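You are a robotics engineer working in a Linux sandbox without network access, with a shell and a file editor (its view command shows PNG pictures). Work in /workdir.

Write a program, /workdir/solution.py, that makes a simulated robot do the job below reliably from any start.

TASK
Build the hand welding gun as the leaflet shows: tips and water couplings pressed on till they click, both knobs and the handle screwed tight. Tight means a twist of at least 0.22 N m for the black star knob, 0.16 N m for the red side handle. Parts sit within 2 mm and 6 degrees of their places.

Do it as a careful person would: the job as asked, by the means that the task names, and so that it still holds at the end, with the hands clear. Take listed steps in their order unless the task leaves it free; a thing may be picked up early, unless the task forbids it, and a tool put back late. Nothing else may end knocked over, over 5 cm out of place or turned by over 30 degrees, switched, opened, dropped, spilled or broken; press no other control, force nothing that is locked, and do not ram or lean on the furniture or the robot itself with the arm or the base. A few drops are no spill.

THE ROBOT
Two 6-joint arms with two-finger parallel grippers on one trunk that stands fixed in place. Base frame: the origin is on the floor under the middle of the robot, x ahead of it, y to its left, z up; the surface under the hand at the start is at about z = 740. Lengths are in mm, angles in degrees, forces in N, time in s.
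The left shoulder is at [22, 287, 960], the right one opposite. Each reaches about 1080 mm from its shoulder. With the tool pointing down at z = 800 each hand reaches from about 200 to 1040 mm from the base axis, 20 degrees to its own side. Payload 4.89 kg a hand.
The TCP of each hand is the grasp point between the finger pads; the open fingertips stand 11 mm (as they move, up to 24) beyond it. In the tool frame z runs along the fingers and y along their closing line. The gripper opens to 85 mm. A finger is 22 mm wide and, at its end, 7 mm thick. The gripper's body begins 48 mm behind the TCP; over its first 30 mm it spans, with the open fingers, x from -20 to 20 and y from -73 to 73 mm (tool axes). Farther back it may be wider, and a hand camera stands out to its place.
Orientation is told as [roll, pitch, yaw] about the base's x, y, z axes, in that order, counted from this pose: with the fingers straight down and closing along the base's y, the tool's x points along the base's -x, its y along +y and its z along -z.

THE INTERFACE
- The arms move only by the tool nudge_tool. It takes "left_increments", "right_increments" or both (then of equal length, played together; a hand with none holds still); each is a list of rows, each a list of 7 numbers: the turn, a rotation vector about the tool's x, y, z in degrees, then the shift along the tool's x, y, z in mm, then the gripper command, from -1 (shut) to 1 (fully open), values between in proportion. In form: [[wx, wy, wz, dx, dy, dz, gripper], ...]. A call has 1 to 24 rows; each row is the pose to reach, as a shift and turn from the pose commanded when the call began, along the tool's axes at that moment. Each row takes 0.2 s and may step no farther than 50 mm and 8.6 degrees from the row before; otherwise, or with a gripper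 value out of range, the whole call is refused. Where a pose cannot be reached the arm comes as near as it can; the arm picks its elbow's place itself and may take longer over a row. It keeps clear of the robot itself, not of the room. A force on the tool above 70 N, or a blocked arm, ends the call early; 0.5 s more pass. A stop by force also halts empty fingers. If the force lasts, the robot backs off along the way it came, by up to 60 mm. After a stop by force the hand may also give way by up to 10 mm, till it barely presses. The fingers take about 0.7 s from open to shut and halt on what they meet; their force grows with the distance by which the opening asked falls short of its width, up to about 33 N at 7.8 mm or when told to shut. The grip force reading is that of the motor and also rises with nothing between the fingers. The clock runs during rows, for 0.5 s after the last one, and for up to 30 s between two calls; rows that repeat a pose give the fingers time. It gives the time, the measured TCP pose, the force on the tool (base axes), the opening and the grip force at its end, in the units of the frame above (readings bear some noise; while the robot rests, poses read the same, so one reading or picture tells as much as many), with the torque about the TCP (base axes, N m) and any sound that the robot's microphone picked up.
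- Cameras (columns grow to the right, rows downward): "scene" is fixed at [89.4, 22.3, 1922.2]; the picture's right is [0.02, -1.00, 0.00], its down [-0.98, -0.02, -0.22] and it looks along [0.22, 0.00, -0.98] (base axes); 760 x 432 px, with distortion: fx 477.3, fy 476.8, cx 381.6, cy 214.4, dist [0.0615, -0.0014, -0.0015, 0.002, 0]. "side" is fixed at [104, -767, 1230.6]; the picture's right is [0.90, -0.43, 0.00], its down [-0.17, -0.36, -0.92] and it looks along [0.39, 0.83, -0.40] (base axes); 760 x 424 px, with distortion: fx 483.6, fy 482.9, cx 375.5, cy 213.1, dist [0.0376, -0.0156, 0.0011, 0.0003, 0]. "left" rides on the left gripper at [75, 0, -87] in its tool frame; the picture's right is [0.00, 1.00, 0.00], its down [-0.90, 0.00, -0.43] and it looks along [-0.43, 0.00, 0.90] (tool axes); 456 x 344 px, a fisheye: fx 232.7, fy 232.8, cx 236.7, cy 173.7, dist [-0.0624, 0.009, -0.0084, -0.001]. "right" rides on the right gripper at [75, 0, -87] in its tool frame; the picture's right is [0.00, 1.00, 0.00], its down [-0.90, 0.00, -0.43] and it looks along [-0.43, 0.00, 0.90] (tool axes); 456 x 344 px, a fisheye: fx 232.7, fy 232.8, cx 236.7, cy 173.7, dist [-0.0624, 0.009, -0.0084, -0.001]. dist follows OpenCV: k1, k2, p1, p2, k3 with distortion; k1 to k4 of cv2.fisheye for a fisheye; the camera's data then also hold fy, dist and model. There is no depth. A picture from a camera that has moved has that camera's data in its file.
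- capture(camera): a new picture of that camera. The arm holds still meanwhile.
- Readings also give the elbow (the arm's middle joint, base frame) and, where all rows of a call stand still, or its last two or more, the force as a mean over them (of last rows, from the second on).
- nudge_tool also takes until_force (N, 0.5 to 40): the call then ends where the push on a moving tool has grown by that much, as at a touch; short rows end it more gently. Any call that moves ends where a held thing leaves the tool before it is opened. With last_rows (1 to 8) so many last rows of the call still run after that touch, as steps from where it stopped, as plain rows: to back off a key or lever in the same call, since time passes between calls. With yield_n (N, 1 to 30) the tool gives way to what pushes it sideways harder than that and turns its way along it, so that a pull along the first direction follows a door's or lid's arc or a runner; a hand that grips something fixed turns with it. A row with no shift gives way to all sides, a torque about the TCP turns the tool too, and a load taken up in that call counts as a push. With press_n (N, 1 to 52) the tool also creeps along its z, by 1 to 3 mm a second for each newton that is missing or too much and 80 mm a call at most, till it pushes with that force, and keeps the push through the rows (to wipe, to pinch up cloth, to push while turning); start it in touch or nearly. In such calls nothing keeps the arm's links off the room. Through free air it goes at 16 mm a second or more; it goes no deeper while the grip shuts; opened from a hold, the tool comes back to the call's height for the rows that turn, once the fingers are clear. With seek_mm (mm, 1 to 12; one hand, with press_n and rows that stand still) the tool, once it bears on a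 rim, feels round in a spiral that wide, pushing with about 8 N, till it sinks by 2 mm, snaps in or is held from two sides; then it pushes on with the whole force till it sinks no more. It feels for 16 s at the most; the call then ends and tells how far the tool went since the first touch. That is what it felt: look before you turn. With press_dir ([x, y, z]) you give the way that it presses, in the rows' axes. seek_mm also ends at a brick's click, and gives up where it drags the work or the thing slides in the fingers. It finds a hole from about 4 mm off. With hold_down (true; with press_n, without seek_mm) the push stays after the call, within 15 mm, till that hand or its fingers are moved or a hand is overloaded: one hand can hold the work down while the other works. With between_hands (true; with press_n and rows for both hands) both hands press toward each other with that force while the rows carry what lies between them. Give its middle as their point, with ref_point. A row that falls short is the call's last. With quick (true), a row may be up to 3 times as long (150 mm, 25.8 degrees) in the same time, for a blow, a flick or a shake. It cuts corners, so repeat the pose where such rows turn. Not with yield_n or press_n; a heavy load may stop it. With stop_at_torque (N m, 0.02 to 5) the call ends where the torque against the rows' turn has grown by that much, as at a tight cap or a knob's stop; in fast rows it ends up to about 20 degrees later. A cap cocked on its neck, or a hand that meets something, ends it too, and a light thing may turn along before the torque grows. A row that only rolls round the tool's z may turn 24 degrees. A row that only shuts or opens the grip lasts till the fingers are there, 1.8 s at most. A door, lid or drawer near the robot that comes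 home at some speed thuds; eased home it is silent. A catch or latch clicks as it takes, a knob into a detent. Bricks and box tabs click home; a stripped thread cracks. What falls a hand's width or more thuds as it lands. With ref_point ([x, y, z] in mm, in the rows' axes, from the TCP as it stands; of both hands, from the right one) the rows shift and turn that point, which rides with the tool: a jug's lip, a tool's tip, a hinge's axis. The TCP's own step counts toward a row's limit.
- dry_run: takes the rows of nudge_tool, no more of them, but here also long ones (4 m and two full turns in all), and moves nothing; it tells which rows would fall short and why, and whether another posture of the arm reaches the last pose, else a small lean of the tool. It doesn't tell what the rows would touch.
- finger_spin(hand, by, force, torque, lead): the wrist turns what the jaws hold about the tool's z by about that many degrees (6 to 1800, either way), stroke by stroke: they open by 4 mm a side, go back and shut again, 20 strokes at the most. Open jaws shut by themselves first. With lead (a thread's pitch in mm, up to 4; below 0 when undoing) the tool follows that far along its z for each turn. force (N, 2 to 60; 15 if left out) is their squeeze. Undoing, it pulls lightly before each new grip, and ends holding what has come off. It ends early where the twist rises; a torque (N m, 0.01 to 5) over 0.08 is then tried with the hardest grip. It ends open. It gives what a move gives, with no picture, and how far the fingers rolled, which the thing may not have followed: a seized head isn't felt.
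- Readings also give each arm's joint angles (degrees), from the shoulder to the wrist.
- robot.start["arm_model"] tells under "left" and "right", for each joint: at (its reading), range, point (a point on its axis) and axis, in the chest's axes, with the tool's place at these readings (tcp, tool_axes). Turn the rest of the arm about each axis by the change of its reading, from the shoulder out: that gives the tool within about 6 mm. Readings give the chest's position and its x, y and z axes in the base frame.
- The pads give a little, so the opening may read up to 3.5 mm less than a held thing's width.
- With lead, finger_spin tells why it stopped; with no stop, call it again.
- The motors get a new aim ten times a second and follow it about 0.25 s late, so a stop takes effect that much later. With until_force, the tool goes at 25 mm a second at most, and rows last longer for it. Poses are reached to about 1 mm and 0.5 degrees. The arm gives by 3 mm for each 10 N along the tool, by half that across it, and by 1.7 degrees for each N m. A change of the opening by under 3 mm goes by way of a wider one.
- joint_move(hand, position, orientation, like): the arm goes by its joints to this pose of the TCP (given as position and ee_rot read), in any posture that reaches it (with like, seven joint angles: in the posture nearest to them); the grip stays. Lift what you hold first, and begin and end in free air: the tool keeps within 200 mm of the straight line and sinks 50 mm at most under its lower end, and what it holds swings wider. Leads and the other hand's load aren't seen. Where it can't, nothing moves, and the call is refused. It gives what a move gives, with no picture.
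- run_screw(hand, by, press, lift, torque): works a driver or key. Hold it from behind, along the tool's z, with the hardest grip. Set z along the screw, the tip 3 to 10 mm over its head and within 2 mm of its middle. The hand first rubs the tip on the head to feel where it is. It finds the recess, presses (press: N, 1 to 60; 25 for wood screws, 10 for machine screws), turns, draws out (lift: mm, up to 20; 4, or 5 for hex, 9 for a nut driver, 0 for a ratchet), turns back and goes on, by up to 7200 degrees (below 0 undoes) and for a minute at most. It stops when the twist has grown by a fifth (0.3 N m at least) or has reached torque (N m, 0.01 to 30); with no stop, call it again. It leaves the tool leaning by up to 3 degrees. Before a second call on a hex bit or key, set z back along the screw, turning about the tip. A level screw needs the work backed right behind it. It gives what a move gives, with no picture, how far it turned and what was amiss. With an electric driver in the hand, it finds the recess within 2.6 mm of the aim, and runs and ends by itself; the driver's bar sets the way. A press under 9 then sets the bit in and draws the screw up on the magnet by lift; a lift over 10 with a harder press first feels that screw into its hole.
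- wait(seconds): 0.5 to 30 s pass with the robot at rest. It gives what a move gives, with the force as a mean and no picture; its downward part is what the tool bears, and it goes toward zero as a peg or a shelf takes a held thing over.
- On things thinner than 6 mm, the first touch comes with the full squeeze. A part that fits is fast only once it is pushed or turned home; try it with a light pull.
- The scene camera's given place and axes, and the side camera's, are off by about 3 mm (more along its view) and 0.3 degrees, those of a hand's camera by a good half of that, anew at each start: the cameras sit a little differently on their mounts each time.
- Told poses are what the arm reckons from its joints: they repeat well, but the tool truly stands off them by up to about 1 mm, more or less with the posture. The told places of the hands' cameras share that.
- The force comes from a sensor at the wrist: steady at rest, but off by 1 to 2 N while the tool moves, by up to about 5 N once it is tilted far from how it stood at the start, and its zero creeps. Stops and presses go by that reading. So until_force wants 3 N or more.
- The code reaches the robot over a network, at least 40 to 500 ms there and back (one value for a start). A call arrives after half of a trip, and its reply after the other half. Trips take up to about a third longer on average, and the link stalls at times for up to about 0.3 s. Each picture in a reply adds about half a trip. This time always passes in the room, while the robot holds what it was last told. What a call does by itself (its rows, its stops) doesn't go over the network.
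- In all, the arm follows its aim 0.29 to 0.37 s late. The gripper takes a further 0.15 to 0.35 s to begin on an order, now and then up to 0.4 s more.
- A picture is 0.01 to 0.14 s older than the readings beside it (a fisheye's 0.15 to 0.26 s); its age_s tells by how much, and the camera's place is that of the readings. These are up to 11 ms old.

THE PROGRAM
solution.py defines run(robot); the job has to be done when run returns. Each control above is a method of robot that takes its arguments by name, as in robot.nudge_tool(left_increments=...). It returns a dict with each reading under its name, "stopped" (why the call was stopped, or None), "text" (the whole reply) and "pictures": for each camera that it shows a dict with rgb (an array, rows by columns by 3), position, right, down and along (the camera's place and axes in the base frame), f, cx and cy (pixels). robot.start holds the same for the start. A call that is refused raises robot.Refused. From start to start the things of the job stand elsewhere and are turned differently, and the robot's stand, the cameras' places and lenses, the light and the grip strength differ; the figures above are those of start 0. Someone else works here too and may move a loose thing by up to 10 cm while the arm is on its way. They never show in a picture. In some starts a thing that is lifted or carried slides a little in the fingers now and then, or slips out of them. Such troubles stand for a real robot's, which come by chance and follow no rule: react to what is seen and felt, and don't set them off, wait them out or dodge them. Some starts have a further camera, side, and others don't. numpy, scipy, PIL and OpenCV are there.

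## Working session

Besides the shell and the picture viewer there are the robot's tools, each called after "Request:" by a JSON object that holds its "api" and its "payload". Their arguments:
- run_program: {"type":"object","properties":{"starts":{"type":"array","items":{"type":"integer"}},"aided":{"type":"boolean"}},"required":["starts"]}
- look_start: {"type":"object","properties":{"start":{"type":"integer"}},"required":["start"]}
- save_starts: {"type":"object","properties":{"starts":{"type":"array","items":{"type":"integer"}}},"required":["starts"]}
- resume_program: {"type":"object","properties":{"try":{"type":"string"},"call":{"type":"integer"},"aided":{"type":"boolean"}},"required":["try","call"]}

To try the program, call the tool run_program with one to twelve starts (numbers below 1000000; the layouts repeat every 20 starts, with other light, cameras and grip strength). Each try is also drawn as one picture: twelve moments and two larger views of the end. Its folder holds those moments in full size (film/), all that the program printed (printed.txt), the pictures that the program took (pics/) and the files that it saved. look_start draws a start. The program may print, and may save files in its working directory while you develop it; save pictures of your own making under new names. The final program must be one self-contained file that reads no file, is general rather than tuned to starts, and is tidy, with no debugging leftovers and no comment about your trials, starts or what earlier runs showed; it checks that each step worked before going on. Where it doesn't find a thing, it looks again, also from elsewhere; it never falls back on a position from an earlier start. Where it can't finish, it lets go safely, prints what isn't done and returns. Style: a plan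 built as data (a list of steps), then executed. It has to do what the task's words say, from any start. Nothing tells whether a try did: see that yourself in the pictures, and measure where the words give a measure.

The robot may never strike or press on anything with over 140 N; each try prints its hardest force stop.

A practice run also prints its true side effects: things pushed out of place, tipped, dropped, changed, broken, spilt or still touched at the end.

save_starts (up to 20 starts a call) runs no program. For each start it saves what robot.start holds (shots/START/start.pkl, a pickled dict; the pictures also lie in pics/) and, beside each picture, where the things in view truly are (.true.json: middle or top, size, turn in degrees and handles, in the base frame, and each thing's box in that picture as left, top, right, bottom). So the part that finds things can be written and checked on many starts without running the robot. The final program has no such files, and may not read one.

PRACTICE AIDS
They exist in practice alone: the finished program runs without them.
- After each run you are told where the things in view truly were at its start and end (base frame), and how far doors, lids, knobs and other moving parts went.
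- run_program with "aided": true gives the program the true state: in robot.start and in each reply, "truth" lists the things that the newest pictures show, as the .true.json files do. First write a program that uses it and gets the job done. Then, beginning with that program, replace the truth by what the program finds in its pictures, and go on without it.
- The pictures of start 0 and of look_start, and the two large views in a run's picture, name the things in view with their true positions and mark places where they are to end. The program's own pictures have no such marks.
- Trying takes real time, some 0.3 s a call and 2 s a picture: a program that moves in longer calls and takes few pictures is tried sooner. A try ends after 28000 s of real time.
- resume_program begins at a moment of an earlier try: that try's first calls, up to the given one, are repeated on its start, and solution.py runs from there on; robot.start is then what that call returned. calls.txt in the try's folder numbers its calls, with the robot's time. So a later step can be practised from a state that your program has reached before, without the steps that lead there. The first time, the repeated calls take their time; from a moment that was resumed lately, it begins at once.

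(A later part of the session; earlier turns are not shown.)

```bash
cd /workdir; cat src/i_work.py
```

```text
# ------------------------------------------------------------------ taking parts and moving them about

DETOUR = 9.0        # what it is worth, in the planner's costs, to avoid setting a part down on the way
DROP = 5.0          # how far above the bench a part may be let go


class Handler(Scene):
    def __init__(self, robot, plan):
        super().__init__(robot)
        self.plan = plan
        self.barred = []            # arms, each with a posture that it cannot take
        self.tried = []             # tool poses at which taking a part has failed
        self.width = 0.0            # opening of the fingers on the load
        self.lost = None            # the kind of a part that has to be looked for, and where
        self.way_out = None         # the tool pose to go back to from under an overhang

    def planner(self, obstacles, arms=None):
        costs = {arm: float(arm is not self.active) for arm in (self.arms if arms is None else arms)}
        return Planner(obstacles, costs, self.barred, self.tried)

    def lookout(self, arm, tool):
        """From where a hand looks at the part that it is going to take."""
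        back = self.raised(arm, tool @ pose((0, 0, -50)), FULLY_OPEN, 15, 15)
        return shifted(back, max(0, -100 * back[2, 0]) * UP)

    def checked(self, choose):
        """The best way that choose gives and the robot confirms as within its reach."""
        for _ in range(20):
            way = choose()
            if way is None:
                break
            self.use(way.arm)
            courses = ([self.lookout(way.arm, way.take.tool), way.take.tool],
                       [shifted(way.put.tool, 70 * UP), way.put.tool])
            blocked = [course[-1] for course in courses if not way.arm.would_reach(course)]
            if not blocked:
                return way
            log("out of reach", way.arm.side, [tool[:3, 3] for tool in blocked], [lean_of(tool) for tool in blocked])
            self.barred += [(way.arm, way.arm.solve(tool)) for tool in blocked]
        raise Trouble("no way to take hold")

    def lose(self, kind, near, how):
        self.lost = (kind, near)
        raise Trouble(f"the {kind.name} {how}")

    def look_over(self, thing, choose):
        """Brings a hand over a part and finds it exactly; choose(arms) plans the way to take it."""
        for _ in range(4):
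            way = self.checked(lambda: choose(self.arms))
            arm, expected = way.arm, thing.middle
            log("way", thing.kind.name, arm.side, way.cost, way.hold.cost, way.take.cost, way.put.cost, lean_of(way.take.tool), way.take.opening)
            self.tried.append(way.take.tool)
            self.travel(arm, self.lookout(arm, way.take.tool), FULLY_OPEN)
            if not self.check_on(thing, arm.look()):
                self.loose.remove(thing)
                self.lose(thing.kind, thing.middle, "is not where it was")
            self.tried.pop()
            if np.linalg.norm(thing.middle - expected) < 8 and choose([arm]):
                break
        return self.checked(lambda: choose([arm]))

    def grasp(self, thing, choose):
        way = self.look_over(thing, choose)
        arm = way.arm
        self.tried.append(way.take.tool)
        stops = [way.put.tool] * way.roofed + [way.take.tool]
        self.travel(arm, self.raised(arm, stops[0], way.take.opening), way.take.opening)
        for stop in stops:
            if arm.feel(stop, 4, early=2):
                raise Trouble(f"the fingers met something beside the {thing.kind.name}")
            self.way_out = stops[0] if way.roofed else None
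        frame, support = refit(thing, [arm.look()], self.things(thing), 2)
        log("between", frame[:3, 3] - thing.frame[:3, 3], support)
        if 0 < support < 0.16 or (support > 0.4 and not is_near(frame, thing.frame, 4, 12)):
            raise Trouble(f"the {thing.kind.name} is not between the fingers")
        arm.grip(0)
        self.loose.remove(thing)
        if abs(arm.opening - way.hold.width) > 3.5:
            arm.grip(way.take.opening)
            self.lose(thing.kind, thing.middle, "was missed by the fingers")
        self.tried.pop()
        held, planned = inverse(arm.tool) @ way.take.part, inverse(way.hold.frame)
        self.load = Thing(thing.kind, pose((held[0, 3], planned[1, 3], held[2, 3]), planned[:3, :3]))
        self.load.merit, self.width = support, arm.opening
        return way

    def take(self, thing, choose):
        way = self.grasp(thing, choose)
        log("held", self.load.kind.name, self.load.frame[:3].ravel().round(4).tolist())
        way.arm.move(shifted(way.arm.aim, 25 * UP), stride=8)
        self.check_load(way.arm, way.arm.look())
        return way

    def has_slipped(self, arm):
        return abs(arm.opening - self.width) > 4

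    def gauge(self, arm, view):
        """Measures how the load sits in the fingers, as it may have slid; tells how well the view bears that out."""
        if self.has_slipped(arm):
            raise Trouble(f"the {self.load.kind.name} has left the fingers")
        kind, guess = self.load.kind, arm.tool @ self.load.frame
        about = flat(*apply(arm.tool, (0, 0, reach_of_fingers(self.width) - 6)), bearing(arm.tool[:3, 1]) - 90)
        firm, support = fit(kind.shape, guess, [view], (1, 1, 0, 0, 0, 0.7), 3, about)
        spare = apply(guess, kind.skin)[:, 2].max() - about[2, 3]
        freedom = (0.5, 1, 3, 0, 5 * (not kind.compact), 1)
        slid, better = max((fit(kind.shape, shifted(guess, -down * UP), [view], freedom, 7, about)
                            for down in (0, 6, 12, 18) if down <= max(spare, 6)), key=lambda result: result[1])
        log("gauge", six(about, guess, firm), round(support, 2), six(about, guess, slid), round(better, 2))
        frame = slid if better > max(support + 0.15, 0.45) else firm if support > 0.4 else guess
        self.load.frame = inverse(arm.tool) @ frame
        return max(support, better)

    def check_load(self, arm, view):
        kind = self.load.kind
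        if self.gauge(arm, view) < min(0.25, self.load.merit / 2):
            raise Trouble(f"the {kind.name} has turned in the fingers")
        if kind is TIP and self.load.middle[2] > reach_of_fingers(self.width):
            raise Trouble("the tip hangs from the very fingertips")

    def let_go(self, arm, opening):
        """Opens the fingers, lifts the hand clear and looks back."""
        self.load = None
        arm.grip(opening)
        arm.move(shifted(arm.aim, 55 * UP), stride=14)
        return arm.look()

    def leave(self, arm, thing, berth):
        """Lets go of a part that rests on the bench."""
        view = self.let_go(arm, berth.opening)
        thing.frame = thing.kind.settled(berth.part)
        self.loose.append(thing)
        self.check_on(thing, view)

    def set_down(self, arm, thing, berth):
        self.travel(arm, self.raised(arm, berth.part @ inverse(self.load.frame), room=25))
        self.gauge(arm, arm.look())
        tool = berth.part @ inverse(self.load.frame)
        arm.move(shifted(tool, (arm.position[2] - tool[2, 3]) * UP))
        arm.feel(shifted(tool, -6 * UP), 3.5, early=10)
        self.leave(arm, thing, berth)

    def free_spots(self, thing):
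        """Places on the bench with room all round, now and when the gun is built; the handiest first."""
        gun = [Thing(task.kind, self.jig.frame @ task.seat) for task in self.plan]
        ground, radius = Ground(self.things(thing) + gun), thing.kind.radius
        disc = np.array([(*point, 0.0) for ring in range(1, 6) for point in arc(0, 0, ring / 5, count=6 * ring)])
        grid = [(x, y, 0) for x in range(-520, 521, 40) for y in range(-220, 121, 34) if y > max(radius, 80) - 265]
        spots = [np.array([*spot[:2], TABLE]) for spot in apply(self.jig.frame, grid)]
        spots = [spot for spot in spots if ground.headroom(spot + disc * (radius + 22), 15) >= 0]
        return sorted(spots, key=lambda spot: np.linalg.norm(spot - thing.middle) + sum(
            2 * max(0, abs(np.linalg.norm((spot - arm.base)[:2]) - 590) - 210) for arm in self.arms))

    def restage(self, thing, goals):
        """Takes a part and sets it down in one of some poses."""
        way = self.take(thing, lambda arms: self.planner(self.things(thing), arms).way(thing, goals, drop=DROP))
        self.set_down(way.arm, thing, way.put)

    def tidy_away(self, thing, away_from=None):
        """Moves a part to a free place, as near to upright as one grip allows; tells whether it could."""
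        kind, planner = thing.kind, self.planner(self.things(thing))
        spots = [spot for spot in self.free_spots(thing)
                 if away_from is None or np.linalg.norm(spot - away_from.middle) > away_from.kind.radius + 160]
        righting = [hold for hold in holds_of(kind) if 40 < lean_of(hold.frame) < 65]
        for landing, spot in itertools.product(kind.landings, spots[:4] + spots[4:25:5]):
            goals = kind.poses_at(spot, landing)
            if kind.rest_of(landing) and planner.way(thing, goals, drop=DROP):
                goals = [goal for goal in goals if planner.way(Thing(kind, kind.settled(goal)), holds=righting)]
            if goals and planner.way(thing, goals, drop=DROP):
                self.restage(thing, goals)
                return True
        return False

    def drag_clear(self, thing):
        """Slides a part to where the fingers can get at it and nothing hangs over it; tells whether it could."""
        planner, undercroft, shifts = self.planner(self.things(thing)), Undercroft(self.things(thing)), []
        for distance, yaw in itertools.product((30, 55, 80, 120), range(0, 360, 15)):
            shift = turn(yaw * UP) @ (distance, 0, 0)
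            if undercroft.headroom(sweep_of(apply(thing.frame, thing.kind.skin), shift), 3) > -1:
                onward = planner.way(Thing(thing.kind, shifted(thing.frame, shift)), limit=2 * DETOUR)
                shifts += [(onward.cost + distance / 50, shift)] if onward else []
        if not shifts or not planner.way_to_drag(thing, shifts):
            return False
        way = self.grasp(thing, lambda arms: self.planner(self.things(thing), arms).way_to_drag(thing, shifts))
        log("dragging", way.put.tool[:3, 3] - way.take.tool[:3, 3], way.roofed)
        way.arm.move(way.put.tool, stride=6)
        self.way_out = None
        self.leave(way.arm, thing, way.put)
        return True

    def make_room(self, thing, points, room):
        """Moves away the neighbour of a part that is nearest to some points; tells whether there was one to move."""
        gaps = {other: other.kind.shape.distance(apply(inverse(other.frame), points)).min()
                for other in self.loose if other is not thing}
        return any(gaps[other] < room and self.tidy_away(other, thing) for other in sorted(gaps, key=gaps.get))

    def free_up(self, thing):
        """Moves a part that is hard to get at, or else a neighbour that keeps the fingers off it."""
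        way = self.planner([other for other in self.things() if other not in self.loose]).way(thing)
        if not (self.tidy_away(thing)
                or (way and self.make_room(thing, apply(way.take.tool, hand_skin(way.take.opening)), 10))
                or self.drag_clear(thing)
                or self.make_room(thing, apply(thing.frame, thing.kind.skin), 70)):
            self.loose.remove(thing)
            self.lose(thing.kind, thing.middle, "cannot be gripped where it lies")

    def empty_hand(self):
        """Gets the hand clear, and sets down what it still holds."""
        arm = self.active
        if arm is None:
            return
        if self.load and self.has_slipped(arm):
            self.lost, self.load = (self.load.kind, arm.position), None
            arm.grip(self.width + 6)
        if self.way_out is not None:
            arm.feel(self.way_out, 8)
            self.way_out = None
        arm.move(self.raised(arm, arm.aim, room=25, margin=2), stride=12)
        if self.load:
            thing = Thing(self.load.kind, arm.tool @ self.load.frame)
            planner, hold = self.planner(self.things()), Hold(0, inverse(self.load.frame), round(self.width, 1))
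            berths = (planner.berth(arm, hold, thing.kind.poses_at(spot, thing.frame), 0, STRAIGHT_DOWN, 3 * DROP)
                      for spot in self.free_spots(thing))
            berth = next(filter(None, berths), None)
            if berth is None:
                raise Trouble(f"there is no place to put the {thing.kind.name} down")
            self.set_down(arm, thing, berth)


# ------------------------------------------------------------------ mounting parts

RUN_UP = 15.0       # how far before its seat a tip is lined up
PITCH = 1.25        # of the threads
TRIES = 14          # at each step


def run_up_to(seat, kind):
    """Where a part's straight way to its seat begins, if it does not simply come down."""
    return RUN_UP * seat[:3, 2] if kind is TIP else STRAIGHT_DOWN


class Fitter(Handler):
    def way_to_seat(self, thing, task, arms=None, limit=np.inf, planner=None):
        seat = self.jig.frame @ task.seat
        planner = planner or self.fitting_planner(thing, arms)
        holds = [hold for hold in holds_of(task.kind)
                 if task.means != "screw" or (lean_of(hold.frame) < 1 and abs(hold.frame[0, 3]) < 1)]
        return planner.way(thing, task.kind.alike(seat), run_up_to(seat, task.kind), task.slide, holds, limit)

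    def fitting_planner(self, thing, arms=None):
        return self.planner(self.things(thing), [arm for arm in arms or self.arms if arm.jig is not None])

    def detour(self, thing, task, limit):
        """The poses in which to set a thing down first, if mounting it that way costs less than limit."""
        kind, planner, fitter = thing.kind, self.planner(self.things(thing)), self.fitting_planner(thing)
        best, spots = None, self.free_spots(thing)[:24]
        for (rank, landing), (count, spot) in itertools.product(enumerate(kind.landings), enumerate(spots)):
            toppled = kind.rest_of(landing) > 0
            if toppled and (best or limit < np.inf):
                break
            extra, goals = DETOUR + rank + count / 4, kind.poses_at(spot, landing, range(0, 360, 30))
            if extra < limit and planner.way(thing, goals, drop=DROP, limit=limit - extra):
                oriented = kind.period_at(kind.settled(landing)) == 360
                onward = [cost_of(self.way_to_seat(Thing(kind, kind.settled(goal)), task, planner=fitter,
                                                   limit=DETOUR * (3 if toppled else 1)))
                          for goal in (goals if oriented else goals[:1])]
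                if oriented:
                    goals = [goal for goal, cost in zip(goals, onward) if cost < min(onward) + 1.5]
                cost = extra + min(onward) + cost_of(goals and planner.way(thing, goals, drop=DROP))
                if cost < limit:
                    best, limit = goals, cost
        return best

    def make_handy(self, thing, task):
        """Moves or turns a part on the bench until it can be taken straight to its seat."""
        for _ in range(6):
            direct = cost_of(self.way_to_seat(thing, task))
            goals = direct > DETOUR + 2 and self.detour(thing, task, direct)
            if direct > DETOUR + 2: log("detour", direct, bool(goals))
            if goals:
                self.restage(thing, goals)
            elif direct == np.inf:
                self.free_up(thing)
            else:
                return

    def uncover(self, task, taken):
        """Moves away the parts that the next one would shut in."""
        part = Thing(task.kind, self.jig.frame @ task.seat)
        for thing in list(self.loose):
            gap = np.linalg.norm(thing.middle - part.middle) - task.kind.radius - thing.kind.radius
            if thing is not taken and gap < 50:
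                now, later = (cost_of(self.planner(self.things(thing) + extra).way(thing)) for extra in ([], [part]))
                if later > now + 4:
                    log("uncovering", thing.kind.name)
                    self.tidy_away(thing)

    def line_up(self, arm, seat):
        """Brings the load just above its seat; gives the tool's pose for the seat, as measured from there."""
        run_up = run_up_to(seat, self.load.kind)
        self.travel(arm, self.raised(arm, shifted(seat, run_up) @ inverse(self.load.frame), room=7, margin=4))
        view = arm.look()
        self.check_load(arm, view)
        blockers = [(kind.shape, self.jig.frame @ place) for kind, place in self.mounted]
        blockers.append((self.load.kind.shape, arm.tool @ self.load.frame))
        jig, support = fit(JIG.shape, arm.jig, [view], (1, 1, 0, 0, 0, 0), 3, pose(seat[:3, 3]), blockers)
        log("jig", jig[:3, 3] - arm.jig[:3, 3], support)
        if support > 0.5:
            seat = jig @ inverse(arm.jig) @ seat
        tool = seat @ inverse(self.load.frame)
        arm.move(self.raised(arm, shifted(tool, run_up), room=6, margin=4), stride=10)
        return tool

    def lay(self, arm, berth, task):
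        """Lowers the load over its studs or into its hole, feeling round for them if it catches."""
        for allowance in (2, 3, 3.5):
            tool = shifted(self.line_up(arm, berth.part), berth.drop * UP)
            arm.feel(shifted(tool, -2.5 * UP))
            log("landed", arm.position - tool[:3, 3])
            for _ in range(2):
                if arm.position[2] - tool[2, 3] > 2:
                    arm.press(-UP, 8, seek_mm=4)
                    log("sought", arm.position - tool[:3, 3])
            if arm.position[2] - tool[2, 3] < allowance:
                return self.centre(arm, shifted(tool, (arm.position[2] - tool[2, 3]) * UP))
        raise Trouble(f"the {task.kind.name} does not go down to its seat")

    def centre(self, arm, tool):
        """Brings a seated load to the middle of its play."""
        skin = apply(self.load.frame, self.load.kind.skin)
        for _ in range(4):
            log("centring", np.abs(apply(arm.tool, skin) - apply(tool, skin))[:, :2].max())
            if np.abs(apply(arm.tool, skin) - apply(tool, skin))[:, :2].max() > 0.6:
                arm.play([tool] * 2)

    def start_on_thread(self, arm, berth, task):
        """Lowers the load over its stud until it stands on the first turn of the thread."""
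        for _ in range(2):
            tool = self.line_up(arm, berth.part)
            arm.feel(shifted(tool, -2.5 * UP))
            log("landed", arm.position - tool[:3, 3])
            if arm.position[2] - tool[2, 3] > 9:
                arm.press(-UP, 6, seek_mm=3)
                log("sought", arm.position - tool[:3, 3])
            if arm.position[2] - tool[2, 3] < 10:
                return
        raise Trouble(f"the {task.kind.name} does not find its thread")

    def screw(self, arm, berth, task):
        """Turns the load down its thread until it is tight; undoes it again if it binds early."""
        self.start_on_thread(arm, berth, task)
        rolled = 0.0
        for _ in range(5):
            rolled += arm.spin(by=1800, force=20, torque=1.6 * task.twist, lead=PITCH)
            log("spun", rolled, arm.position)
            if arm.stopped and "torque asked for" in arm.stopped:
                if rolled > 500:
                    return
                break
        for _ in range(4):
            arm.spin(by=-1800, force=20, lead=-PITCH)
            if not self.has_slipped(arm):
                break
        arm.grip(0)
        raise Trouble(f"the {task.kind.name} does not run down its thread")

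    def click(self, arm, berth, task):
        """Pushes the load on until it is heard to snap in."""
        inward, tool = -berth.part[:3, 2], self.line_up(arm, berth.part)
        before = shifted(tool, -RUN_UP * inward)
        if task.kind is TIP and arm.feel(before, 4, early=2):
            raise Trouble("the tip met something on its way down")
        arm.feel(shifted(tool, 2 * inward))
        log("landed", arm.position - tool[:3, 3])
        if (tool[:3, 3] - arm.position) @ inward > 8:
            arm.press(inward, 8, seek_mm=3)
            log("sought", arm.position - tool[:3, 3])
        for force in (12, 17, 23, 30):
            if not arm.heard("snap", "click") and -2 < (tool[:3, 3] - arm.position) @ inward < (9 if force < 20 else 4):
                arm.press(inward, force, rows=2)
                log("pressed", force, arm.position - tool[:3, 3], arm.heard("snap", "click"))
        if arm.heard("snap", "click"):
            return arm.press(inward, 14, rows=2)
        if (tool[:3, 3] - arm.position) @ inward > 2 or not self.is_seated(Thing(task.kind, berth.part), [arm.look()]):
            arm.move(shifted(arm.aim, (before[:3, 3] - arm.position) @ inward * inward), stride=5)
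            raise Trouble(f"the {task.kind.name} does not snap in")
        self.push_home(arm, berth, task)

    def push_home(self, arm, berth, task):
        """Finishes with the shut fingers a part that is well on its way in, but slides in the grip."""
        inward, self.load = -berth.part[:3, 2], None
        fingers = apply(arm.aim, hand_skin(0)[hand_skin(0)[:, 2] > reach_of_fingers(0) - 10])
        end = apply(berth.part, 2 * task.kind.middle)
        start = shifted(arm.aim, -(((fingers - end) @ inward).max() + 4) * inward)
        arm.grip(berth.opening)
        arm.move(start, stride=8)
        arm.grip(0)
        arm.feel(shifted(start, 9 * inward))
        for force in (20, 30, 40):
            if not arm.heard("snap", "click"):
                arm.press(inward, force, rows=2)
                log("pushed", force, arm.position - start[:3, 3], arm.heard("snap", "click"))
        if not arm.heard("snap", "click"):
            print(f"The {task.kind.name} is pushed on, but was not heard to click.")
        arm.move(start, stride=4)

    def square_up(self, arm, part):
        """Grips an upright part that was pushed in slantwise once more, from above and crosswise, to straighten it."""
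        hold = min(holds_of(part.kind), key=lambda hold: hold.cost + lean_of(hold.frame))
        planner = self.planner([thing for thing in self.things() if thing.kind is not part.kind])
        berths = [planner.berth(arm, hold, [like], 0, STRAIGHT_DOWN) for like in part.kind.alike(part.frame)]
        berth = min(filter(None, berths), default=None,
                    key=lambda berth: berth.cost + 4 * abs(berth.tool[:3, 1] @ arm.tool[:3, 1]))
        log("squaring", berth and (berth.cost, berth.opening, yaw_of(berth.tool)))
        if berth and arm.would_reach([shifted(berth.tool, 55 * UP), berth.tool]):
            self.travel(arm, shifted(berth.tool, 30 * UP), berth.opening)
            if not arm.feel(berth.tool, early=3):
                arm.grip(0)
                arm.press(-UP, 14, rows=2)
            self.let_go(arm, berth.opening)

    def is_seated(self, part, views):
        turns = range(0, part.kind.period, 20) if part.kind is KNOB else (0,)
        fits = [refit(Thing(part.kind, part.frame @ flat(0, 0, 0, yaw)), views, self.things(), 2) for yaw in turns]
        frame, support = max(fits, key=lambda result: result[1])
        log("placed", frame[:3, 3] - part.frame[:3, 3], yaw_of(frame @ inverse(part.frame)), support)
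        return support > 0.22 and np.linalg.norm(frame[:3, 3] - part.frame[:3, 3]) < 4

    def mount(self, task):
        """One try at a step of the plan."""
        spares = [thing for thing in self.loose if thing.kind is task.kind] or [self.search(task.kind)]
        thing = min(spares, key=lambda spare: cost_of(self.way_to_seat(spare, task)))
        self.uncover(task, thing)
        self.make_handy(thing, task)
        way = self.take(thing, functools.partial(self.way_to_seat, thing, task))
        arm, part = way.arm, Thing(task.kind, way.put.part)
        getattr(self, task.means)(arm, way.put, task)
        view = self.let_go(arm, max(way.put.opening, arm.opening))
        seat = inverse(self.jig.frame) @ part.frame
        if not self.is_seated(part, [view]) and not self.is_seated(part, self.views_around(part.middle)):
            self.lose(task.kind, part.middle, "is not on its seat")
        self.mounted.append((task.kind, seat))
        if task.kind in (RED_COUPLING, BLUE_COUPLING) and lean_of(way.put.tool) > 20:
            with contextlib.suppress(Trouble):
                self.square_up(arm, part)

    def carry_out(self, task):
        """Does a step of the plan; after a mishap it tidies up and tries again."""
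        trouble, tries = None, TRIES
        while tries > 0:
            try:
                if trouble:
                    self.empty_hand()
                if self.lost:
                    lost, self.lost = self.lost, None
                    self.search(*lost)
                return self.mount(task)
            except Trouble as latest:
                log("TROUBLE", latest)
                trouble, tries = latest, tries - latest.weight
        raise trouble

    def wind_up(self):
        """Sets down what is still held and takes the hands away."""
        for _ in range(3):
            with contextlib.suppress(Trouble):
                self.empty_hand()
                return self.park()
```

```bash
cd /workdir; cat src/h_scene.py; sed -n 95,260p runs/030_start124/log.txt | cut -c1-200
```

```text
# ------------------------------------------------------------------ knowing the bench

SURVEY_HEIGHT = TABLE + 300
SURVEY_LINES = {"left": (750, 500, 250), "right": (0, -250, -500)}
# Where a camera is calibrated from: the hand's yaw and pitch, and its offset from a landmark's middle.
CALIBRATION = ((0, 0, 0, 10), (80, 10, 0, -25), (120, -10, 0, 55),
               (-40, 20, 25, 10), (-80, 0, 0, 75), (-120, 10, 0, -45))


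class Scene:
    """The two arms, and what is known of the things on the bench."""

    def __init__(self, robot):
        self.arms = [Arm(robot, side) for side in ("left", "right")]
        self.active = None          # the arm that is out over the bench
        self.jig, self.fixed, self.loose, self.mounted = None, [], [], []
        self.load = None            # the thing in the active hand, with its pose in the tool's frame
        self.bench = {}             # the bench's colour in each hand's pictures
        self.slants = itertools.cycle((0, 35, -35))

    def things(self, without=None):
        built = [Thing(kind, self.jig.frame @ seat) for kind, seat in self.mounted]
        return [thing for thing in [self.jig, *self.fixed, *built, *self.loose] if thing not in (None, without)]

    def use(self, arm):
        """Makes room for an arm by parking the other."""
        if arm is not self.active:
            self.park()
            self.active = arm
        if arm.jig is not None:
            self.jig.frame = arm.jig

    def park(self):
        if self.active:
            self.travel(self.active, hand_at((80, np.sign(self.active.base[1]) * 770, SURVEY_HEIGHT)), FULLY_OPEN)
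            self.active = None

    def outline(self, arm, opening=None):
        """Points on the hand and its load, in the tool's frame."""
        points = [hand_skin(round(width)) for width in {arm.opening, opening or arm.opening}]
        if self.load:
            points.append(apply(self.load.frame, self.load.kind.skin))
        return np.vstack(points)

    def raised(self, arm, tool, opening=None, room=10.0, margin=6):
        """A tool pose, lifted until the hand and its load have room below them."""
        short = room - Ground(self.things()).headroom(apply(tool, self.outline(arm, opening)), margin)
        return shifted(tool, max(short, 0) * UP)

    def travel(self, arm, target, opening=None):
        """Takes a hand to target: up, over whatever stands in the way, and down. A load is kept low."""
        self.use(arm)
        ground, outline = Ground(self.things()), self.outline(arm, opening)
        path, probes = [arm.aim] + arm.way_to(target), [arm.aim] + arm.way_to(target, stride=15, twist=4)
        far = not is_near(arm.aim, pose((*target[:2, 3], arm.aim[2, 3]), arm.aim[:3, :3]), 30, 1)
        needs = []
        for tool in probes:
            points, floor = apply(tool, outline), TABLE + far * (48 + lean_of(tool) if self.load else 100)
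            needs.append(tool[2, 3] + max(12 - ground.headroom(points, 15), floor - points[:, 2].min()))
        rows_apart = np.abs(np.arange(len(path))[:, None] - np.linspace(0, len(path) - 1, len(probes)))
        levels = (needs - (25 if self.load else 0) * np.maximum(rows_apart - 1.5, 0)).max(1)
        crossing = [shifted(tool, max(level - tool[2, 3], 0) * UP) for tool, level in zip(path, levels)]
        arm.play(arm.way_to(crossing[0], stride=25) + crossing[1:] + arm.way_to(target, crossing[-1], 25) + [target],
                 opening)
        if not is_near(arm.tool, target, 4, 3):
            raise Trouble("the hand did not get to its place")

    def views_from(self, arm, tools):
        self.use(arm)
        tools = [self.raised(arm, tool, FULLY_OPEN, 15, 15) for tool in map(arm.nearest, tools) if tool is not None]
        views = []
        for tool in filter(arm.solve, tools):
            with contextlib.suppress(Trouble):
                self.travel(arm, tool, FULLY_OPEN)
            views.append(arm.look())
        return views

    def sweep(self, arm, distances):
        """Pictures of an arm's half of the bench from high up."""
        lines = enumerate(SURVEY_LINES[arm.side])
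        return self.views_from(arm, [hand_at((x, y, SURVEY_HEIGHT)) for k, y in lines for x in distances[::(-1) ** k]])

    def calibrate(self, arm, landmark):
        """Finds how a hand's camera truly sits, from views of one thing; gives that thing's pose, or None."""
        above = np.r_[landmark.middle[:2], TABLE + 150]
        tools = [hand_at(above + (x, y, 0) + turn(yaw * UP) @ (15 + 3 * pitch, 0, 0), yaw, pitch)
                 for yaw, pitch, x, y in CALIBRATION]
        tools = [tool for tool in tools if arm.solve(tool)]
        if len(tools) < 4:
            return None
        views = self.views_from(arm, tools)
        numbers, support = adjust(
            landmark.kind.shape, views, lambda view, n: inverse(view.told @ step(n[:6])) @ landmark.frame @ step(n[6:]),
            (2, 2, 2, 0.2, 0.2, 0.2, 5, 5, 1, 0, 0, 3), 12)
        log("calibrated", arm.side, landmark.kind.name, numbers, support)
        if support < 0.5:
            return None
        arm.mount = step(numbers[:6])
        return landmark.frame @ step(numbers[6:])

    def workspace(self):
        """Two corners of the stretch of bench that the parts lie on."""
        corners = apply(self.jig.frame, [(-700, -295, 0), (640, 425, 0)])[:, :2]
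        return corners.min(0), corners.max(0)

    def survey(self, parts):
        """Finds the jig, calibrates the cameras on it, and finds the parts and whatever stands about."""
        self.active = self.arms[1]
        views = []
        for distances in ((330, 500, 670), (415, 585, 755)):
            views += [view for arm in self.arms for view in self.sweep(arm, distances)]
            self.bench = {side: bench_colour([view for view in views if view.side == side]) for side in SURVEY_LINES}
            self.jig = next(iter(find(views, self.bench, (200, -600), (1000, 800), [JIG], [])), None)
            if self.jig:
                break
        else:
            raise Trouble("the jig is nowhere to be seen")
        far = self.jig.frame[0, 3] + 170
        if far > 720:
            views += [view for arm in self.arms[::-1] for view in self.sweep(arm, (min(far, 830),))]
        self.take_stock(views, [LEAFLET, RACK])
        for arm in self.arms[::-1]:
            arm.jig = self.calibrate(arm, self.jig)
            if arm.jig is None:
                any(self.calibrate(arm, thing) is not None for thing in self.fixed if thing.kind is RACK)
        if all(arm.jig is None for arm in self.arms):
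            raise Trouble("the jig cannot be measured")
        self.use(self.active)
        for view in views:
            view.remount(next(arm.mount for arm in self.arms if arm.side == view.side))
        self.take_stock(views, [LEAFLET, RACK, TRAY, *parts])
        for thing in self.fixed[1:] + self.loose:
            log("found", thing.kind.name, thing.middle, yaw_of(thing.frame), thing.frame[2, 2], thing.merit)

    def take_stock(self, views, kinds):
        backdrop = Thing(BACKDROP, self.jig.frame)
        found = find(views, self.bench, *self.workspace(), kinds, [self.jig, backdrop])
        self.fixed = [backdrop] + [thing for thing in found if not thing.kind.grips]
        self.loose = [thing for thing in found if thing.kind.grips]

    def views_around(self, point):
        """Pictures of one spot from three sides, others each time, by whichever arm reaches it best."""
        tools = [hand_at((*point[:2], TABLE + 170), yaw) for yaw in next(self.slants) + np.array((-110, 0, 110))]
        arm = max(self.arms, key=lambda arm: sum(bool(arm.solve(tool)) for tool in tools) + (arm is self.active) / 2)
        return self.views_from(arm, tools)

    def find_near(self, kind, point, known, views=(), expected=()):
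        """Looks round a point for a part; gives it, or None."""
        low, high = self.workspace()
        found = find([*views, *self.views_around(point)], self.bench, np.maximum(point[:2] - 230, low),
                     np.minimum(point[:2] + 230, high), [kind], known, expected, least=0.1)
        return next(iter(found), None)

    def leads(self, kind, near):
        """Where a part may be: where it was last, or else where something like it shows on the bench."""
        if near is not None:
            yield near
        low, high = self.workspace()
        for first in (100, 160):
            distances = np.linspace(low[0] + first, min(low[0] + first + 420, 860), 4)
            views = [view for arm in self.arms for view in self.sweep(arm, distances)]
            for thing in find(views, self.bench, low, high, [kind] * 3, self.things(), least=0.05):
                yield thing.middle

    def search(self, kind, near=None):
        for point in self.leads(kind, near):
            thing = self.find_near(kind, point, self.things())
            if thing:
                log("refound", kind.name, thing.middle, thing.frame[:3, 2], thing.merit)
                self.loose.append(thing)
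                return thing
        raise Missing(f"the {kind.name} is nowhere to be seen")

    def check_on(self, thing, view):
        """Brings a loose thing's pose, and its neighbours', up to date from a close view; tells if it is there."""
        kind, others, middle = thing.kind, self.things(thing), thing.middle[:2]
        reach = 90 + kind.radius / 2
        seen = next(iter(find([view], self.bench, middle - reach, middle + reach, [kind], others, [thing])), None)
        log("close look", kind.name, seen and (seen.middle - thing.middle, seen.frame[:3, 2], yaw_of(seen.frame), seen.merit))
        if not seen or not any(is_near(like, seen.frame, 8, 25) for like in kind.alike(thing.frame)):
            seen = self.find_near(kind, middle, others, [view], [thing])
            log("second look", kind.name, seen and (seen.middle - thing.middle, seen.frame[:3, 2], yaw_of(seen.frame), seen.merit))
        if not seen:
            return False
        thing.frame = seen.frame
        for other in self.loose:
            if other is not thing and np.linalg.norm(other.middle[:2] - middle) < other.kind.radius + 60:
                frame, support = refit(other, [view], self.things(other), 2)
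                if support > 0.5:
                    other.frame = frame
        return True
found side handle [546.77 141.73 782.65] 0.0 1.0 0.17
found star knob [382.77  36.32 751.  ] 5.82 1.0 0.17
found blue coupling [ 474.79 -109.41  760.5 ] 0.0 1.0 0.12
found flanged bush [565.17  58.96 750.5 ] 0.0 1.0 0.12
== placing clevis pin [130.68  -3.91   0.  ]
way clevis pin left 0.12 0.0 0.08 0.04 0.0 33.8
  #75 t=168.2 l p=[295.6  13.6 839. ] r=[0.0, 0.0, -119.9] F=[-0.1  0.1  0.2] T=[ 0.   -0.05  0.02] w=85.2 g=0.1
  view 30
close look clevis pin (array([0.88, 0.59, 0.  ]), array([0., 0., 1.]), 0.0, np.float32(0.21862963))
  #79 t=172.1 l p=[297.4  13.7 789.1] r=[0.0, 0.0, -119.9] F=[0.  0.2 0.3] T=[-0.01 -0.05  0.01] w=34.0 g=0.0
  #80 t=173.2 l p=[297.4  13.8 789.1] r=[0.0, 0.0, -119.9] F=[-0.2  0.2  0.2] T=[-0.01 -0.07  0.02] w=34.0 g=0.1
  view 31
between [ 0.6  -0.15  0.  ] 0.44
  #82 t=174.9 l p=[297.4  13.7 789.1] r=[0.0, 0.0, -119.9] F=[-0.1  0.4  0.6] T=[-0.02 -0.04  0.02] w=18.0 g=41.1
held clevis pin [-1.0, 0.0, 0.0, -0.0031, 0.0, 1.0, 0.0, 0.0, 0.0, 0.0, -1.0, 49.1]
  #83 t=176.7 l p=[297.   14.  814.1] r=[0.0, 0.0, -119.9] F=[-0.4  0.1 -0.9] T=[ 0.01 -0.09 -0.01] w=18.0 g=40.5
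  view 32
gauge [-0.18  0.23  0.    0.    0.    0.  ] 0.47 [ 0.39  0.32 -0.89  0.    0.    0.  ] 0.46
  #85 t=179.7 l p=[491.7  38.6 814.1] r=[0.0, -0.1, -105.1] F=[ 0.  -0.5  0.3] T=[ 0.06 -0.02  0.01] w=17.5 g=40.8
  view 33
gauge [ 0.05  0.39  0.   -0.   -0.   -0.  ] 0.56 [ 0.2   0.48 -0.2   0.   -0.   -0.01] 0.53
  #87 t=181.0 l p=[491.4  39.9 814. ] r=[0.0, -0.1, -105.1] F=[ 0.2 -0.1  0.3] T=[0.01 0.   0.01] w=17.5 g=41.1
  #88 t=183.2 l p=[491.3  39.9 789. ] r=[0.0, -0.1, -105.1] F=[ 0.3 -0.4  0.9] T=[ 0.03 -0.09  0.02] w=17.5 g=40.4 stopped in row 8 (left hand): the force on the tool changed by as much as was asked; 
  #89 t=184.6 l p=[491.3  39.9 789. ] r=[0.0, -0.1, -105.1] F=[-0.2  0.   0.1] T=[ 0.01 -0.09  0.03] w=33.5 g=0.1
  #90 t=186.4 l p=[491.4  39.8 844.2] r=[0.0, -0.1, -105.1] F=[-0.4  0.5 -0.2] T=[-0.06 -0.08  0.01] w=33.5 g=0.1
  view 34
close look clevis pin (array([-0.45, -0.16,  0.  ]), array([0., 0., 1.]), -105.00000000000001, np.float32(0.28264892))
== bush on the pivot
way flanged bush left 2.08 0.0 0.05 2.03 0.0 33.7
  #94 t=191.1 l p=[565.1  59.1 821.7] r=[0.0, -0.2, -90.3] F=[-0.2 -0.1  0.9] T=[ 0.01 -0.06  0.03] w=85.2 g=0.0
  view 35
close look flanged bush (array([0.74, 1.24, 0.  ]), array([0., 0., 1.]), 0.0, np.float32(0.33965743))
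  #98 t=195.3 l p=[565.7  60.  787. ] r=[-0.2, -0.1, -89.7] F=[0.1 0.1 0.7] T=[-0.01 -0.02  0.03] w=34.5 g=0.1
  #99 t=197.1 l p=[565.9  59.8 772.2] r=[-0.2, -0.1, -89.7] F=[0.  0.4 0.1] T=[-0.04 -0.04  0.01] w=34.5 g=0.1
  view 36
between [0.11 0.19 0.  ] 0.72
  #101 t=198.8 l p=[566.   59.8 772.2] r=[-0.1, -0.1, -90.2] F=[ 0.  -0.1  0.4] T=[ 0.03 -0.05  0.02] w=18.0 g=41.0
held flanged bush [-1.0, 0.0, 0.0, 0.4592, 0.0, 1.0, 0.0, 0.0, 0.0, 0.0, -1.0, 32.1994]
  #102 t=200.6 l p=[565.8  60.  797.2] r=[-0.2, -0.1, -90.2] F=[-0.5 -0.1 -0.8] T=[ 0.01 -0.11 -0.01] w=18.0 g=40.6
  view 37
gauge [ 0.5   0.61  0.   -0.    0.   -0.  ] 0.6 [ 0.24  0.59  0.32  0.   -0.   -0.  ] 0.6
  #104 t=203.8 l p=[494.4 170.4 882.2] r=[0.0, 0.2, -75.0] F=[-0.4 -0.8 -0.3] T=[ 0.12 -0.11  0.01] w=18.0 g=41.0
  view 38
gauge [ 0.27 -0.42  0.   -0.    0.   -0.  ] 0.44 [ 0.15 -0.45  0.12 -0.   -0.   -0.01] 0.44
jig [0.04 0.01 0.  ] 0.77
  #106 t=205.1 l p=[495.7 170.2 881.2] r=[0.0, 0.2, -75.0] F=[-0.5 -0.3  0.1] T=[ 0.07 -0.11  0.  ] w=18.0 g=40.8
  #107 t=209.5 l p=[495.1 169.9 808.2] r=[0.0, 0.2, -75.0] F=[-0.3  0.5  1.1] T=[-0.08 -0.07  0.01] w=18.0 g=41.3 stopped in row 18 (left hand): the force on the tool changed by as much as was asked; 
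landed [-0.34 -0.47 -0.41]
centring 0.44
centring 0.44
centring 0.44
centring 0.44
  #108 t=210.9 l p=[495.1 169.9 808.1] r=[0.0, 0.2, -75.0] F=[-0.1  0.4  0.8] T=[-0.06 -0.08  0.  ] w=25.5 g=0.0
  #109 t=212.7 l p=[495.6 169.7 863.2] r=[0.0, 0.2, -75.0] F=[-0.8 -0.2  0.5] T=[ 0.03 -0.15  0.  ] w=25.5 g=0.1
  view 39
placed [0.43 0.42 0.  ] 0.0 0.57
== long arm on the bush
dry 2 left hand would fall short: row 2 (row 2: the arm would meet the robot's body; short by 31.0 mm and 0.0 degrees; no clear posture reaches the last pose from here; it does
out of reach left [array([296.74, 381.62, 769.52])] [np.float64(14.99999999999997)]
way long arm left 8.92 1.38 3.78 3.76 30.0 33.7
  #115 t=219.1 l p=[298.3 362.7 831.8] r=[-0.1, 30.0, -83.7] F=[-2.   0.4  1.3] T=[-0.11 -0.32 -0.12] w=85.2 g=0.1
  view 40
close look long arm (array([0.38, 0.45, 0.  ]), array([0., 0., 1.]), -83.69015595987032, np.float32(0.43205956))
  #119 t=223.5 l p=[295.9 388.1 810.8] r=[-0.1, 30.0, -83.6] F=[-1.5  0.3  0.8] T=[-0.07 -0.25 -0.07] w=34.5 g=0.0
  #120 t=226.5 l p=[296.5 388.  768.8] r=[-0.1, 30.0, -83.7] F=[-1.4  0.5  1.5] T=[-0.16 -0.24 -0.08] w=34.5 g=0.0
  view 41
between [ 0.3  -0.39  0.  ] 0.85
  #122 t=228.2 l p=[296.4 387.7 768.8] r=[-0.1, 29.9, -83.7] F=[-2.2 -1.2  1.2] T=[-0.16 -0.26 -0.09] w=18.5 g=40.7
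held long arm [-0.866, 0.0, 0.5, 21.6698, 0.0, 1.0, 0.0, 0.0, -0.5, 0.0, -0.866, 45.6824]
  #123 t=230.0 l p=[296.3 387.8 793.9] r=[-0.1, 29.8, -83.7] F=[-1.9  0.6 -4.5] T=[-0.21 -0.31 -0.12] w=18.5 g=40.8
  view 42
gauge [-0.41  0.72  0.   -0.    0.   -0.19] 0.87 [-0.19  0.76  1.14 -0.   -0.33 -0.17] 0.89
  #125 t=234.6 l p=[494.2 127.7 833.2] r=[0.0, 30.2, -89.9] F=[-1.4 -0.1 -4.9] T=[-0.12 -0.23 -0.09] w=18.5 g=40.9
  view 43
gauge [-0.15  0.21  0.    0.    0.    0.06] 0.66 [ 0.21  0.24  1.41 -0.   -0.46  0.1 ] 0.68
jig [-0.01  0.17  0.  ] 0.66
  #127 t=236.0 l p=[494.4 128.1 831.6] r=[0.0, 30.2, -89.9] F=[-1.1  0.3 -4.6] T=[-0.19 -0.19 -0.05] w=18.5 g=40.7
  #128 t=238.2 l p=[494.6 128.1 810.6] r=[-0.1, 30.3, -89.9] F=[-1.4 -0.7 -2.7] T=[-0.09 -0.22 -0.08] w=18.5 g=40.9 stopped in row 7 (left hand): the force on the tool changed by as much as was asked;
landed [-0.08 -0.01  0.16]
centring 0.39
centring 0.39
centring 0.39
centring 0.39
  #129 t=239.6 l p=[494.6 128.1 810.7] r=[0.0, 30.3, -89.9] F=[-1.3  0.3  0.4] T=[-0.03 -0.19 -0.07] w=34.0 g=0.1
  #130 t=241.4 l p=[494.4 128.2 865.6] r=[0.0, 30.3, -89.9] F=[-1.5  0.5  0.6] T=[-0.08 -0.24 -0.11] w=34.0 g=0.0
  view 44
placed [-0.4   0.03  0.  ] 0.08 0.51
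== short arm on its two studs
way short arm left 0.63 0.0 0.28 0.35 0.0 33.7
  #134 t=249.2 l p=[381.3 408.7 880.6] r=[0.1, 6.5, 54.2] F=[ 0.  -0.3  0. ] T=[ 0.07 -0.06  0.01] w=85.2 g=0.2
  #135 t=251.9 l p=[352.1 482.4 817. ] r=[-0.1, 0.1, 91.5] F=[-0.5 -0.4  0.5] T=[ 0.09 -0.11  0.04] w=85.2 g=0.1
  view 45
close look short arm (array([ 0.22, -0.38,  0.  ]), array([0., 0., 1.]), -88.48074687005, np.float32(0.43570638))
  #139 t=255.9 l p=[351.9 483.7 774.8] r=[-0.3, -0.1, 91.7] F=[0.2 3.9 4.2] T=[ 0.04 -0.16  0.11] w=34.0 g=1.0
  #140 t=257.0 l p=[352.7 483.8 773.8] r=[-0.4, 0.0, 91.7] F=[-0.3 -0.2  0.1] T=[ 0.06 -0.1  -0.01] w=34.0 g=0.0 stopped in row 2 (left hand): the force on the tool changed by as much as was asked; th
  #141 t=258.4 l p=[351.  481.1 768.2] r=[0.6, 0.1, 91.3] F=[-0.1  1.8  1.4] T=[-0.02 -0.13  0.04] w=34.0 g=0.1
  view 46
between [ 0.25 -1.52  0.  ] 0.02
TROUBLE the short arm is not between the fingers
  #143 t=259.9 l p=[350.8 480.9 788.3] r=[0.6, 0.2, 91.2] F=[-0.2  0.1  0.2] T=[ 0.   -0.08  0.  ] w=34.0 g=0.1
way short arm left 0.94 0.0 0.76 0.18 0.0 33.7
  #146 t=266.9 l p=[352.2 481.8 814.1] r=[0.3, 0.1, -73.9] F=[-0.7  0.2  0.2] T=[-0.02 -0.15  0.02] w=85.2 g=0.1
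  #147 t=268.5 l p=[352.  482.2 817.3] r=[0.2, 0.1, -88.6] F=[-0.5  0.   0.7] T=[ 0.   -0.12  0.01] w=85.2 g=0.0
  view 47
close look short arm (array([ 6.5 , 59.72,  0.  ]), array([0., 0., 1.]), -89.19331940632378, np.float32(0.3120948))
  #149 t=271.8 l p=[361.4 482.8 909.7] r=[-0.2, 0.0, -110.1] F=[-0.1 -0.3 -0.4] T=[ 0.06 -0.07  0.01] w=85.2 g=0.1
  view 48
  #151 t=276.5 l p=[361.3 482.8 909.7] r=[-0.1, 0.0, -0.1] F=[-0.3  0.1 -0.2] T=[-0.02 -0.09  0.02] w=85.2 g=0.1
  view 49
  #153 t=281.2 l p=[361.2 482.8 909.8] r=[0.0, 0.0, 110.0] F=[-0.8  0.1  0. ] T=[-0.02 -0.16  0.  ] w=85.2 g=0.1
  view 50
second look short arm (array([ 6.45, 59.78,  0.  ]), array([0., 0., 1.]), -89.2223163210448, np.float32(0.31734616))
way short arm left 0.45 0.0 0.08 0.37 0.0 33.7
  #157 t=285.8 l p=[358.4 542.2 817.4] r=[-0.1, 0.1, 90.8] F=[-0.8  0.3  0. ] T=[-0.04 -0.15  0.01] w=85.2 g=0.1
  view 51
close look short arm (array([0.08, 0.27, 0.  ]), array([0., 0., 1.]), -89.23463749948682, np.float32(0.44810757))
  #161 t=290.1 l p=[358.7 542.2 773.5] r=[-0.1, 0.1, 90.9] F=[-0.6  0.2  1.2] T=[-0.03 -0.11  0.01] w=33.5 g=0.1
  #162 t=291.5 l p=[358.8 542.1 767.5] r=[-0.1, 0.1, 90.9] F=[-0.8  0.1  0.7] T=[-0.02 -0.16  0.03] w=33.5 g=0.0
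  view 52
between [-0.32  0.22  0.  ] 0.76
  #164 t=293.2 l p=[358.6 541.9 767.6] r=[0.0, 0.1, 90.8] F=[ 0.  -0.8  0. ] T=[ 0.16 -0.03  0.02] w=18.0 g=40.8
held short arm [1.0, -0.0, 0.0, -25.4611, -0.0, -1.0, 0.0, 0.0, 0.0, 0.0, -1.0, 27.5556]
  #165 t=295.0 l p=[358.6 542.2 792.3] r=[-0.1, 0.1, 90.9] F=[-0.2 -0.3 -3.2] T=[ 0.09 -0.05  0.01] w=18.0 g=40.7
  view 53
gauge [-0.31 -0.49  0.    0.    0.   -0.14] 0.73 [-0.3  -0.49  0.16  0.   -0.09 -0.14] 0.73
  #167 t=299.5 l p=[384.7 130.7 876.7] r=[0.2, 0.1, 90.0] F=[-0.7  0.  -3.3] T=[ 0.01 -0.15  0.02] w=18.0 g=40.8
  view 54
gauge [-0.07 -0.4   0.    0.    0.    0.02] 0.79 [ 0.04 -0.4   0.46 -0.    0.77 -0.  ] 0.8
jig [ 0.23 -0.23  0.  ] 0.76
  #169 t=300.9 l p=[385.3 129.6 875.7] r=[0.2, 0.0, 90.0] F=[-0.6 -0.1 -3.3] T=[ 0.05 -0.11  0.03] w=18.0 g=41.0
  #170 t=305.0 l p=[384.8 130.1 809.2] r=[0.1, -0.1, 89.9] F=[-0.8 -0.3 -3.3] T=[ 0.05 -0.22  0.03] w=18.0 g=40.7 stopped in row 17 (left hand): the force on the tool changed by as much as was asked; 
landed [-0.14  0.14  0.23]
centring 0.38
centring 0.38
centring 0.38
centring 0.38
  #171 t=306.6 l p=[384.8 130.1 809.2] r=[0.1, -0.1, 89.9] F=[-1.  -0.2  0.2] T=[ 0.03 -0.19  0.03] w=33.5 g=0.1
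  #172 t=308.4 l p=[384.7 130.  864.7] r=[0.1, -0.1, 89.9] F=[-0.2  0.   0.3] T=[ 0.01 -0.06  0.  ] w=33.5 g=0.0
  view 55
placed [-0.17  0.1   0.  ] -0.17 0.79
== freeing clevis pin
detour inf False
way clevis pin left 13.03 2.67 5.82 3.81 30.0 25.8
  #176 t=325.1 l p=[472.2  21.7 866.5] r=[0.1, 24.6, -58.1] F=[-1.9  1.   1.2] T=[-0.18 -0.34 -0.06] w=84.8 g=0.1
  #177 t=327.5 l p=[490.8  -2.6 825.6] r=[0.0, 30.2, -89.8] F=[-1.6 -0.2  0.8] T=[-0.02 -0.25 -0.1 ] w=84.8 g=0.0
  view 56
close look clevis pin None
  #179 t=333.6 l p=[287.1 671.6 982.8] r=[-0.2, 6.9, -21.6] F=[-1.   0.2  0.4] T=[ 0.   -0.2  -0.02] w=84.8 g=0.1
  #180 t=336.2 l p=[  79.6  770.  1040.2] r=[0.0, 0.0, 0.0] F=[0.2 0.7 0.5] T=[-0.07 -0.03  0.01] w=84.8 g=0.0
  #181 t=342.6 r p=[ 383.  -173.1  945.3] r=[0.0, 0.0, -57.4] F=[-0.8 -0.2  0.2] T=[ 0.   -0.11 -0.01] w=85.2 g=0.0
  #182 t=345.2 r p=[491.4  39.6 911.5] r=[0.1, 0.0, -75.0] F=[ 0.  -0.4  0.1] T=[0.04 0.01 0.  ] w=85.2 g=0.0
  view 57
  #184 t=349.9 r p=[491.6  39.2 911.3] r=[0.2, -0.1, 35.0] F=[ 0.5 -0.4  0.8] T=[0.05 0.06 0.01] w=85.2 g=0.0
  view 58
  #186 t=354.6 r p=[491.6  39.4 911.5] r=[0.0, 0.0, 144.9] F=[ 0.  -0.4  0.2] T=[ 0.04  0.   -0.03] w=85.2 g=0.0
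  view 59
second look clevis pin None
TROUBLE the clevis pin is not where it was
  #188 t=356.6 r p=[491.6  39.4 911.5] r=[0.0, 0.0, 144.9] F=[-0.5 -0.4  0.3] T=[ 0.04 -0.05 -0.02] w=85.2 g=0.1
  #189 t=362.3 r p=[ 288.4 -670.8 1006.5] r=[0.2, -0.2, 34.0] F=[0.5 0.3 0.7] T=[-0.04  0.08  0.01] w=85.2 g=0.0
  #190 t=364.9 r p=[  79.3 -770.1 1040.3] r=[-0.2, 0.1, -0.1] F=[ 0.   0.5 -0.3] T=[-0.07 -0.02  0.  ] w=85.2 g=0.0
  #191 t=371.1 l p=[408.3 185.2 935.3] r=[-0.3, -0.1, -119.1] F=[-0.5  0.3  0.7] T=[-0.05 -0.11  0.  ] w=84.8 g=0.1
  #192 t=373.3 l p=[490.5  39.6 908.8] r=[0.0, -0.1, -144.9] F=[-0.1  0.3 -0.1] T=[-0.04 -0.05  0.02] w=84.8 g=0.0
  view 60
  #194 t=378.0 l p=[490.5  39.8 909. ] r=[0.1, -0.1, -34.8] F=[-0.5  0.1  0.1] T=[-0.02 -0.1   0.01] w=84.8 g=0.1
  view 61
```

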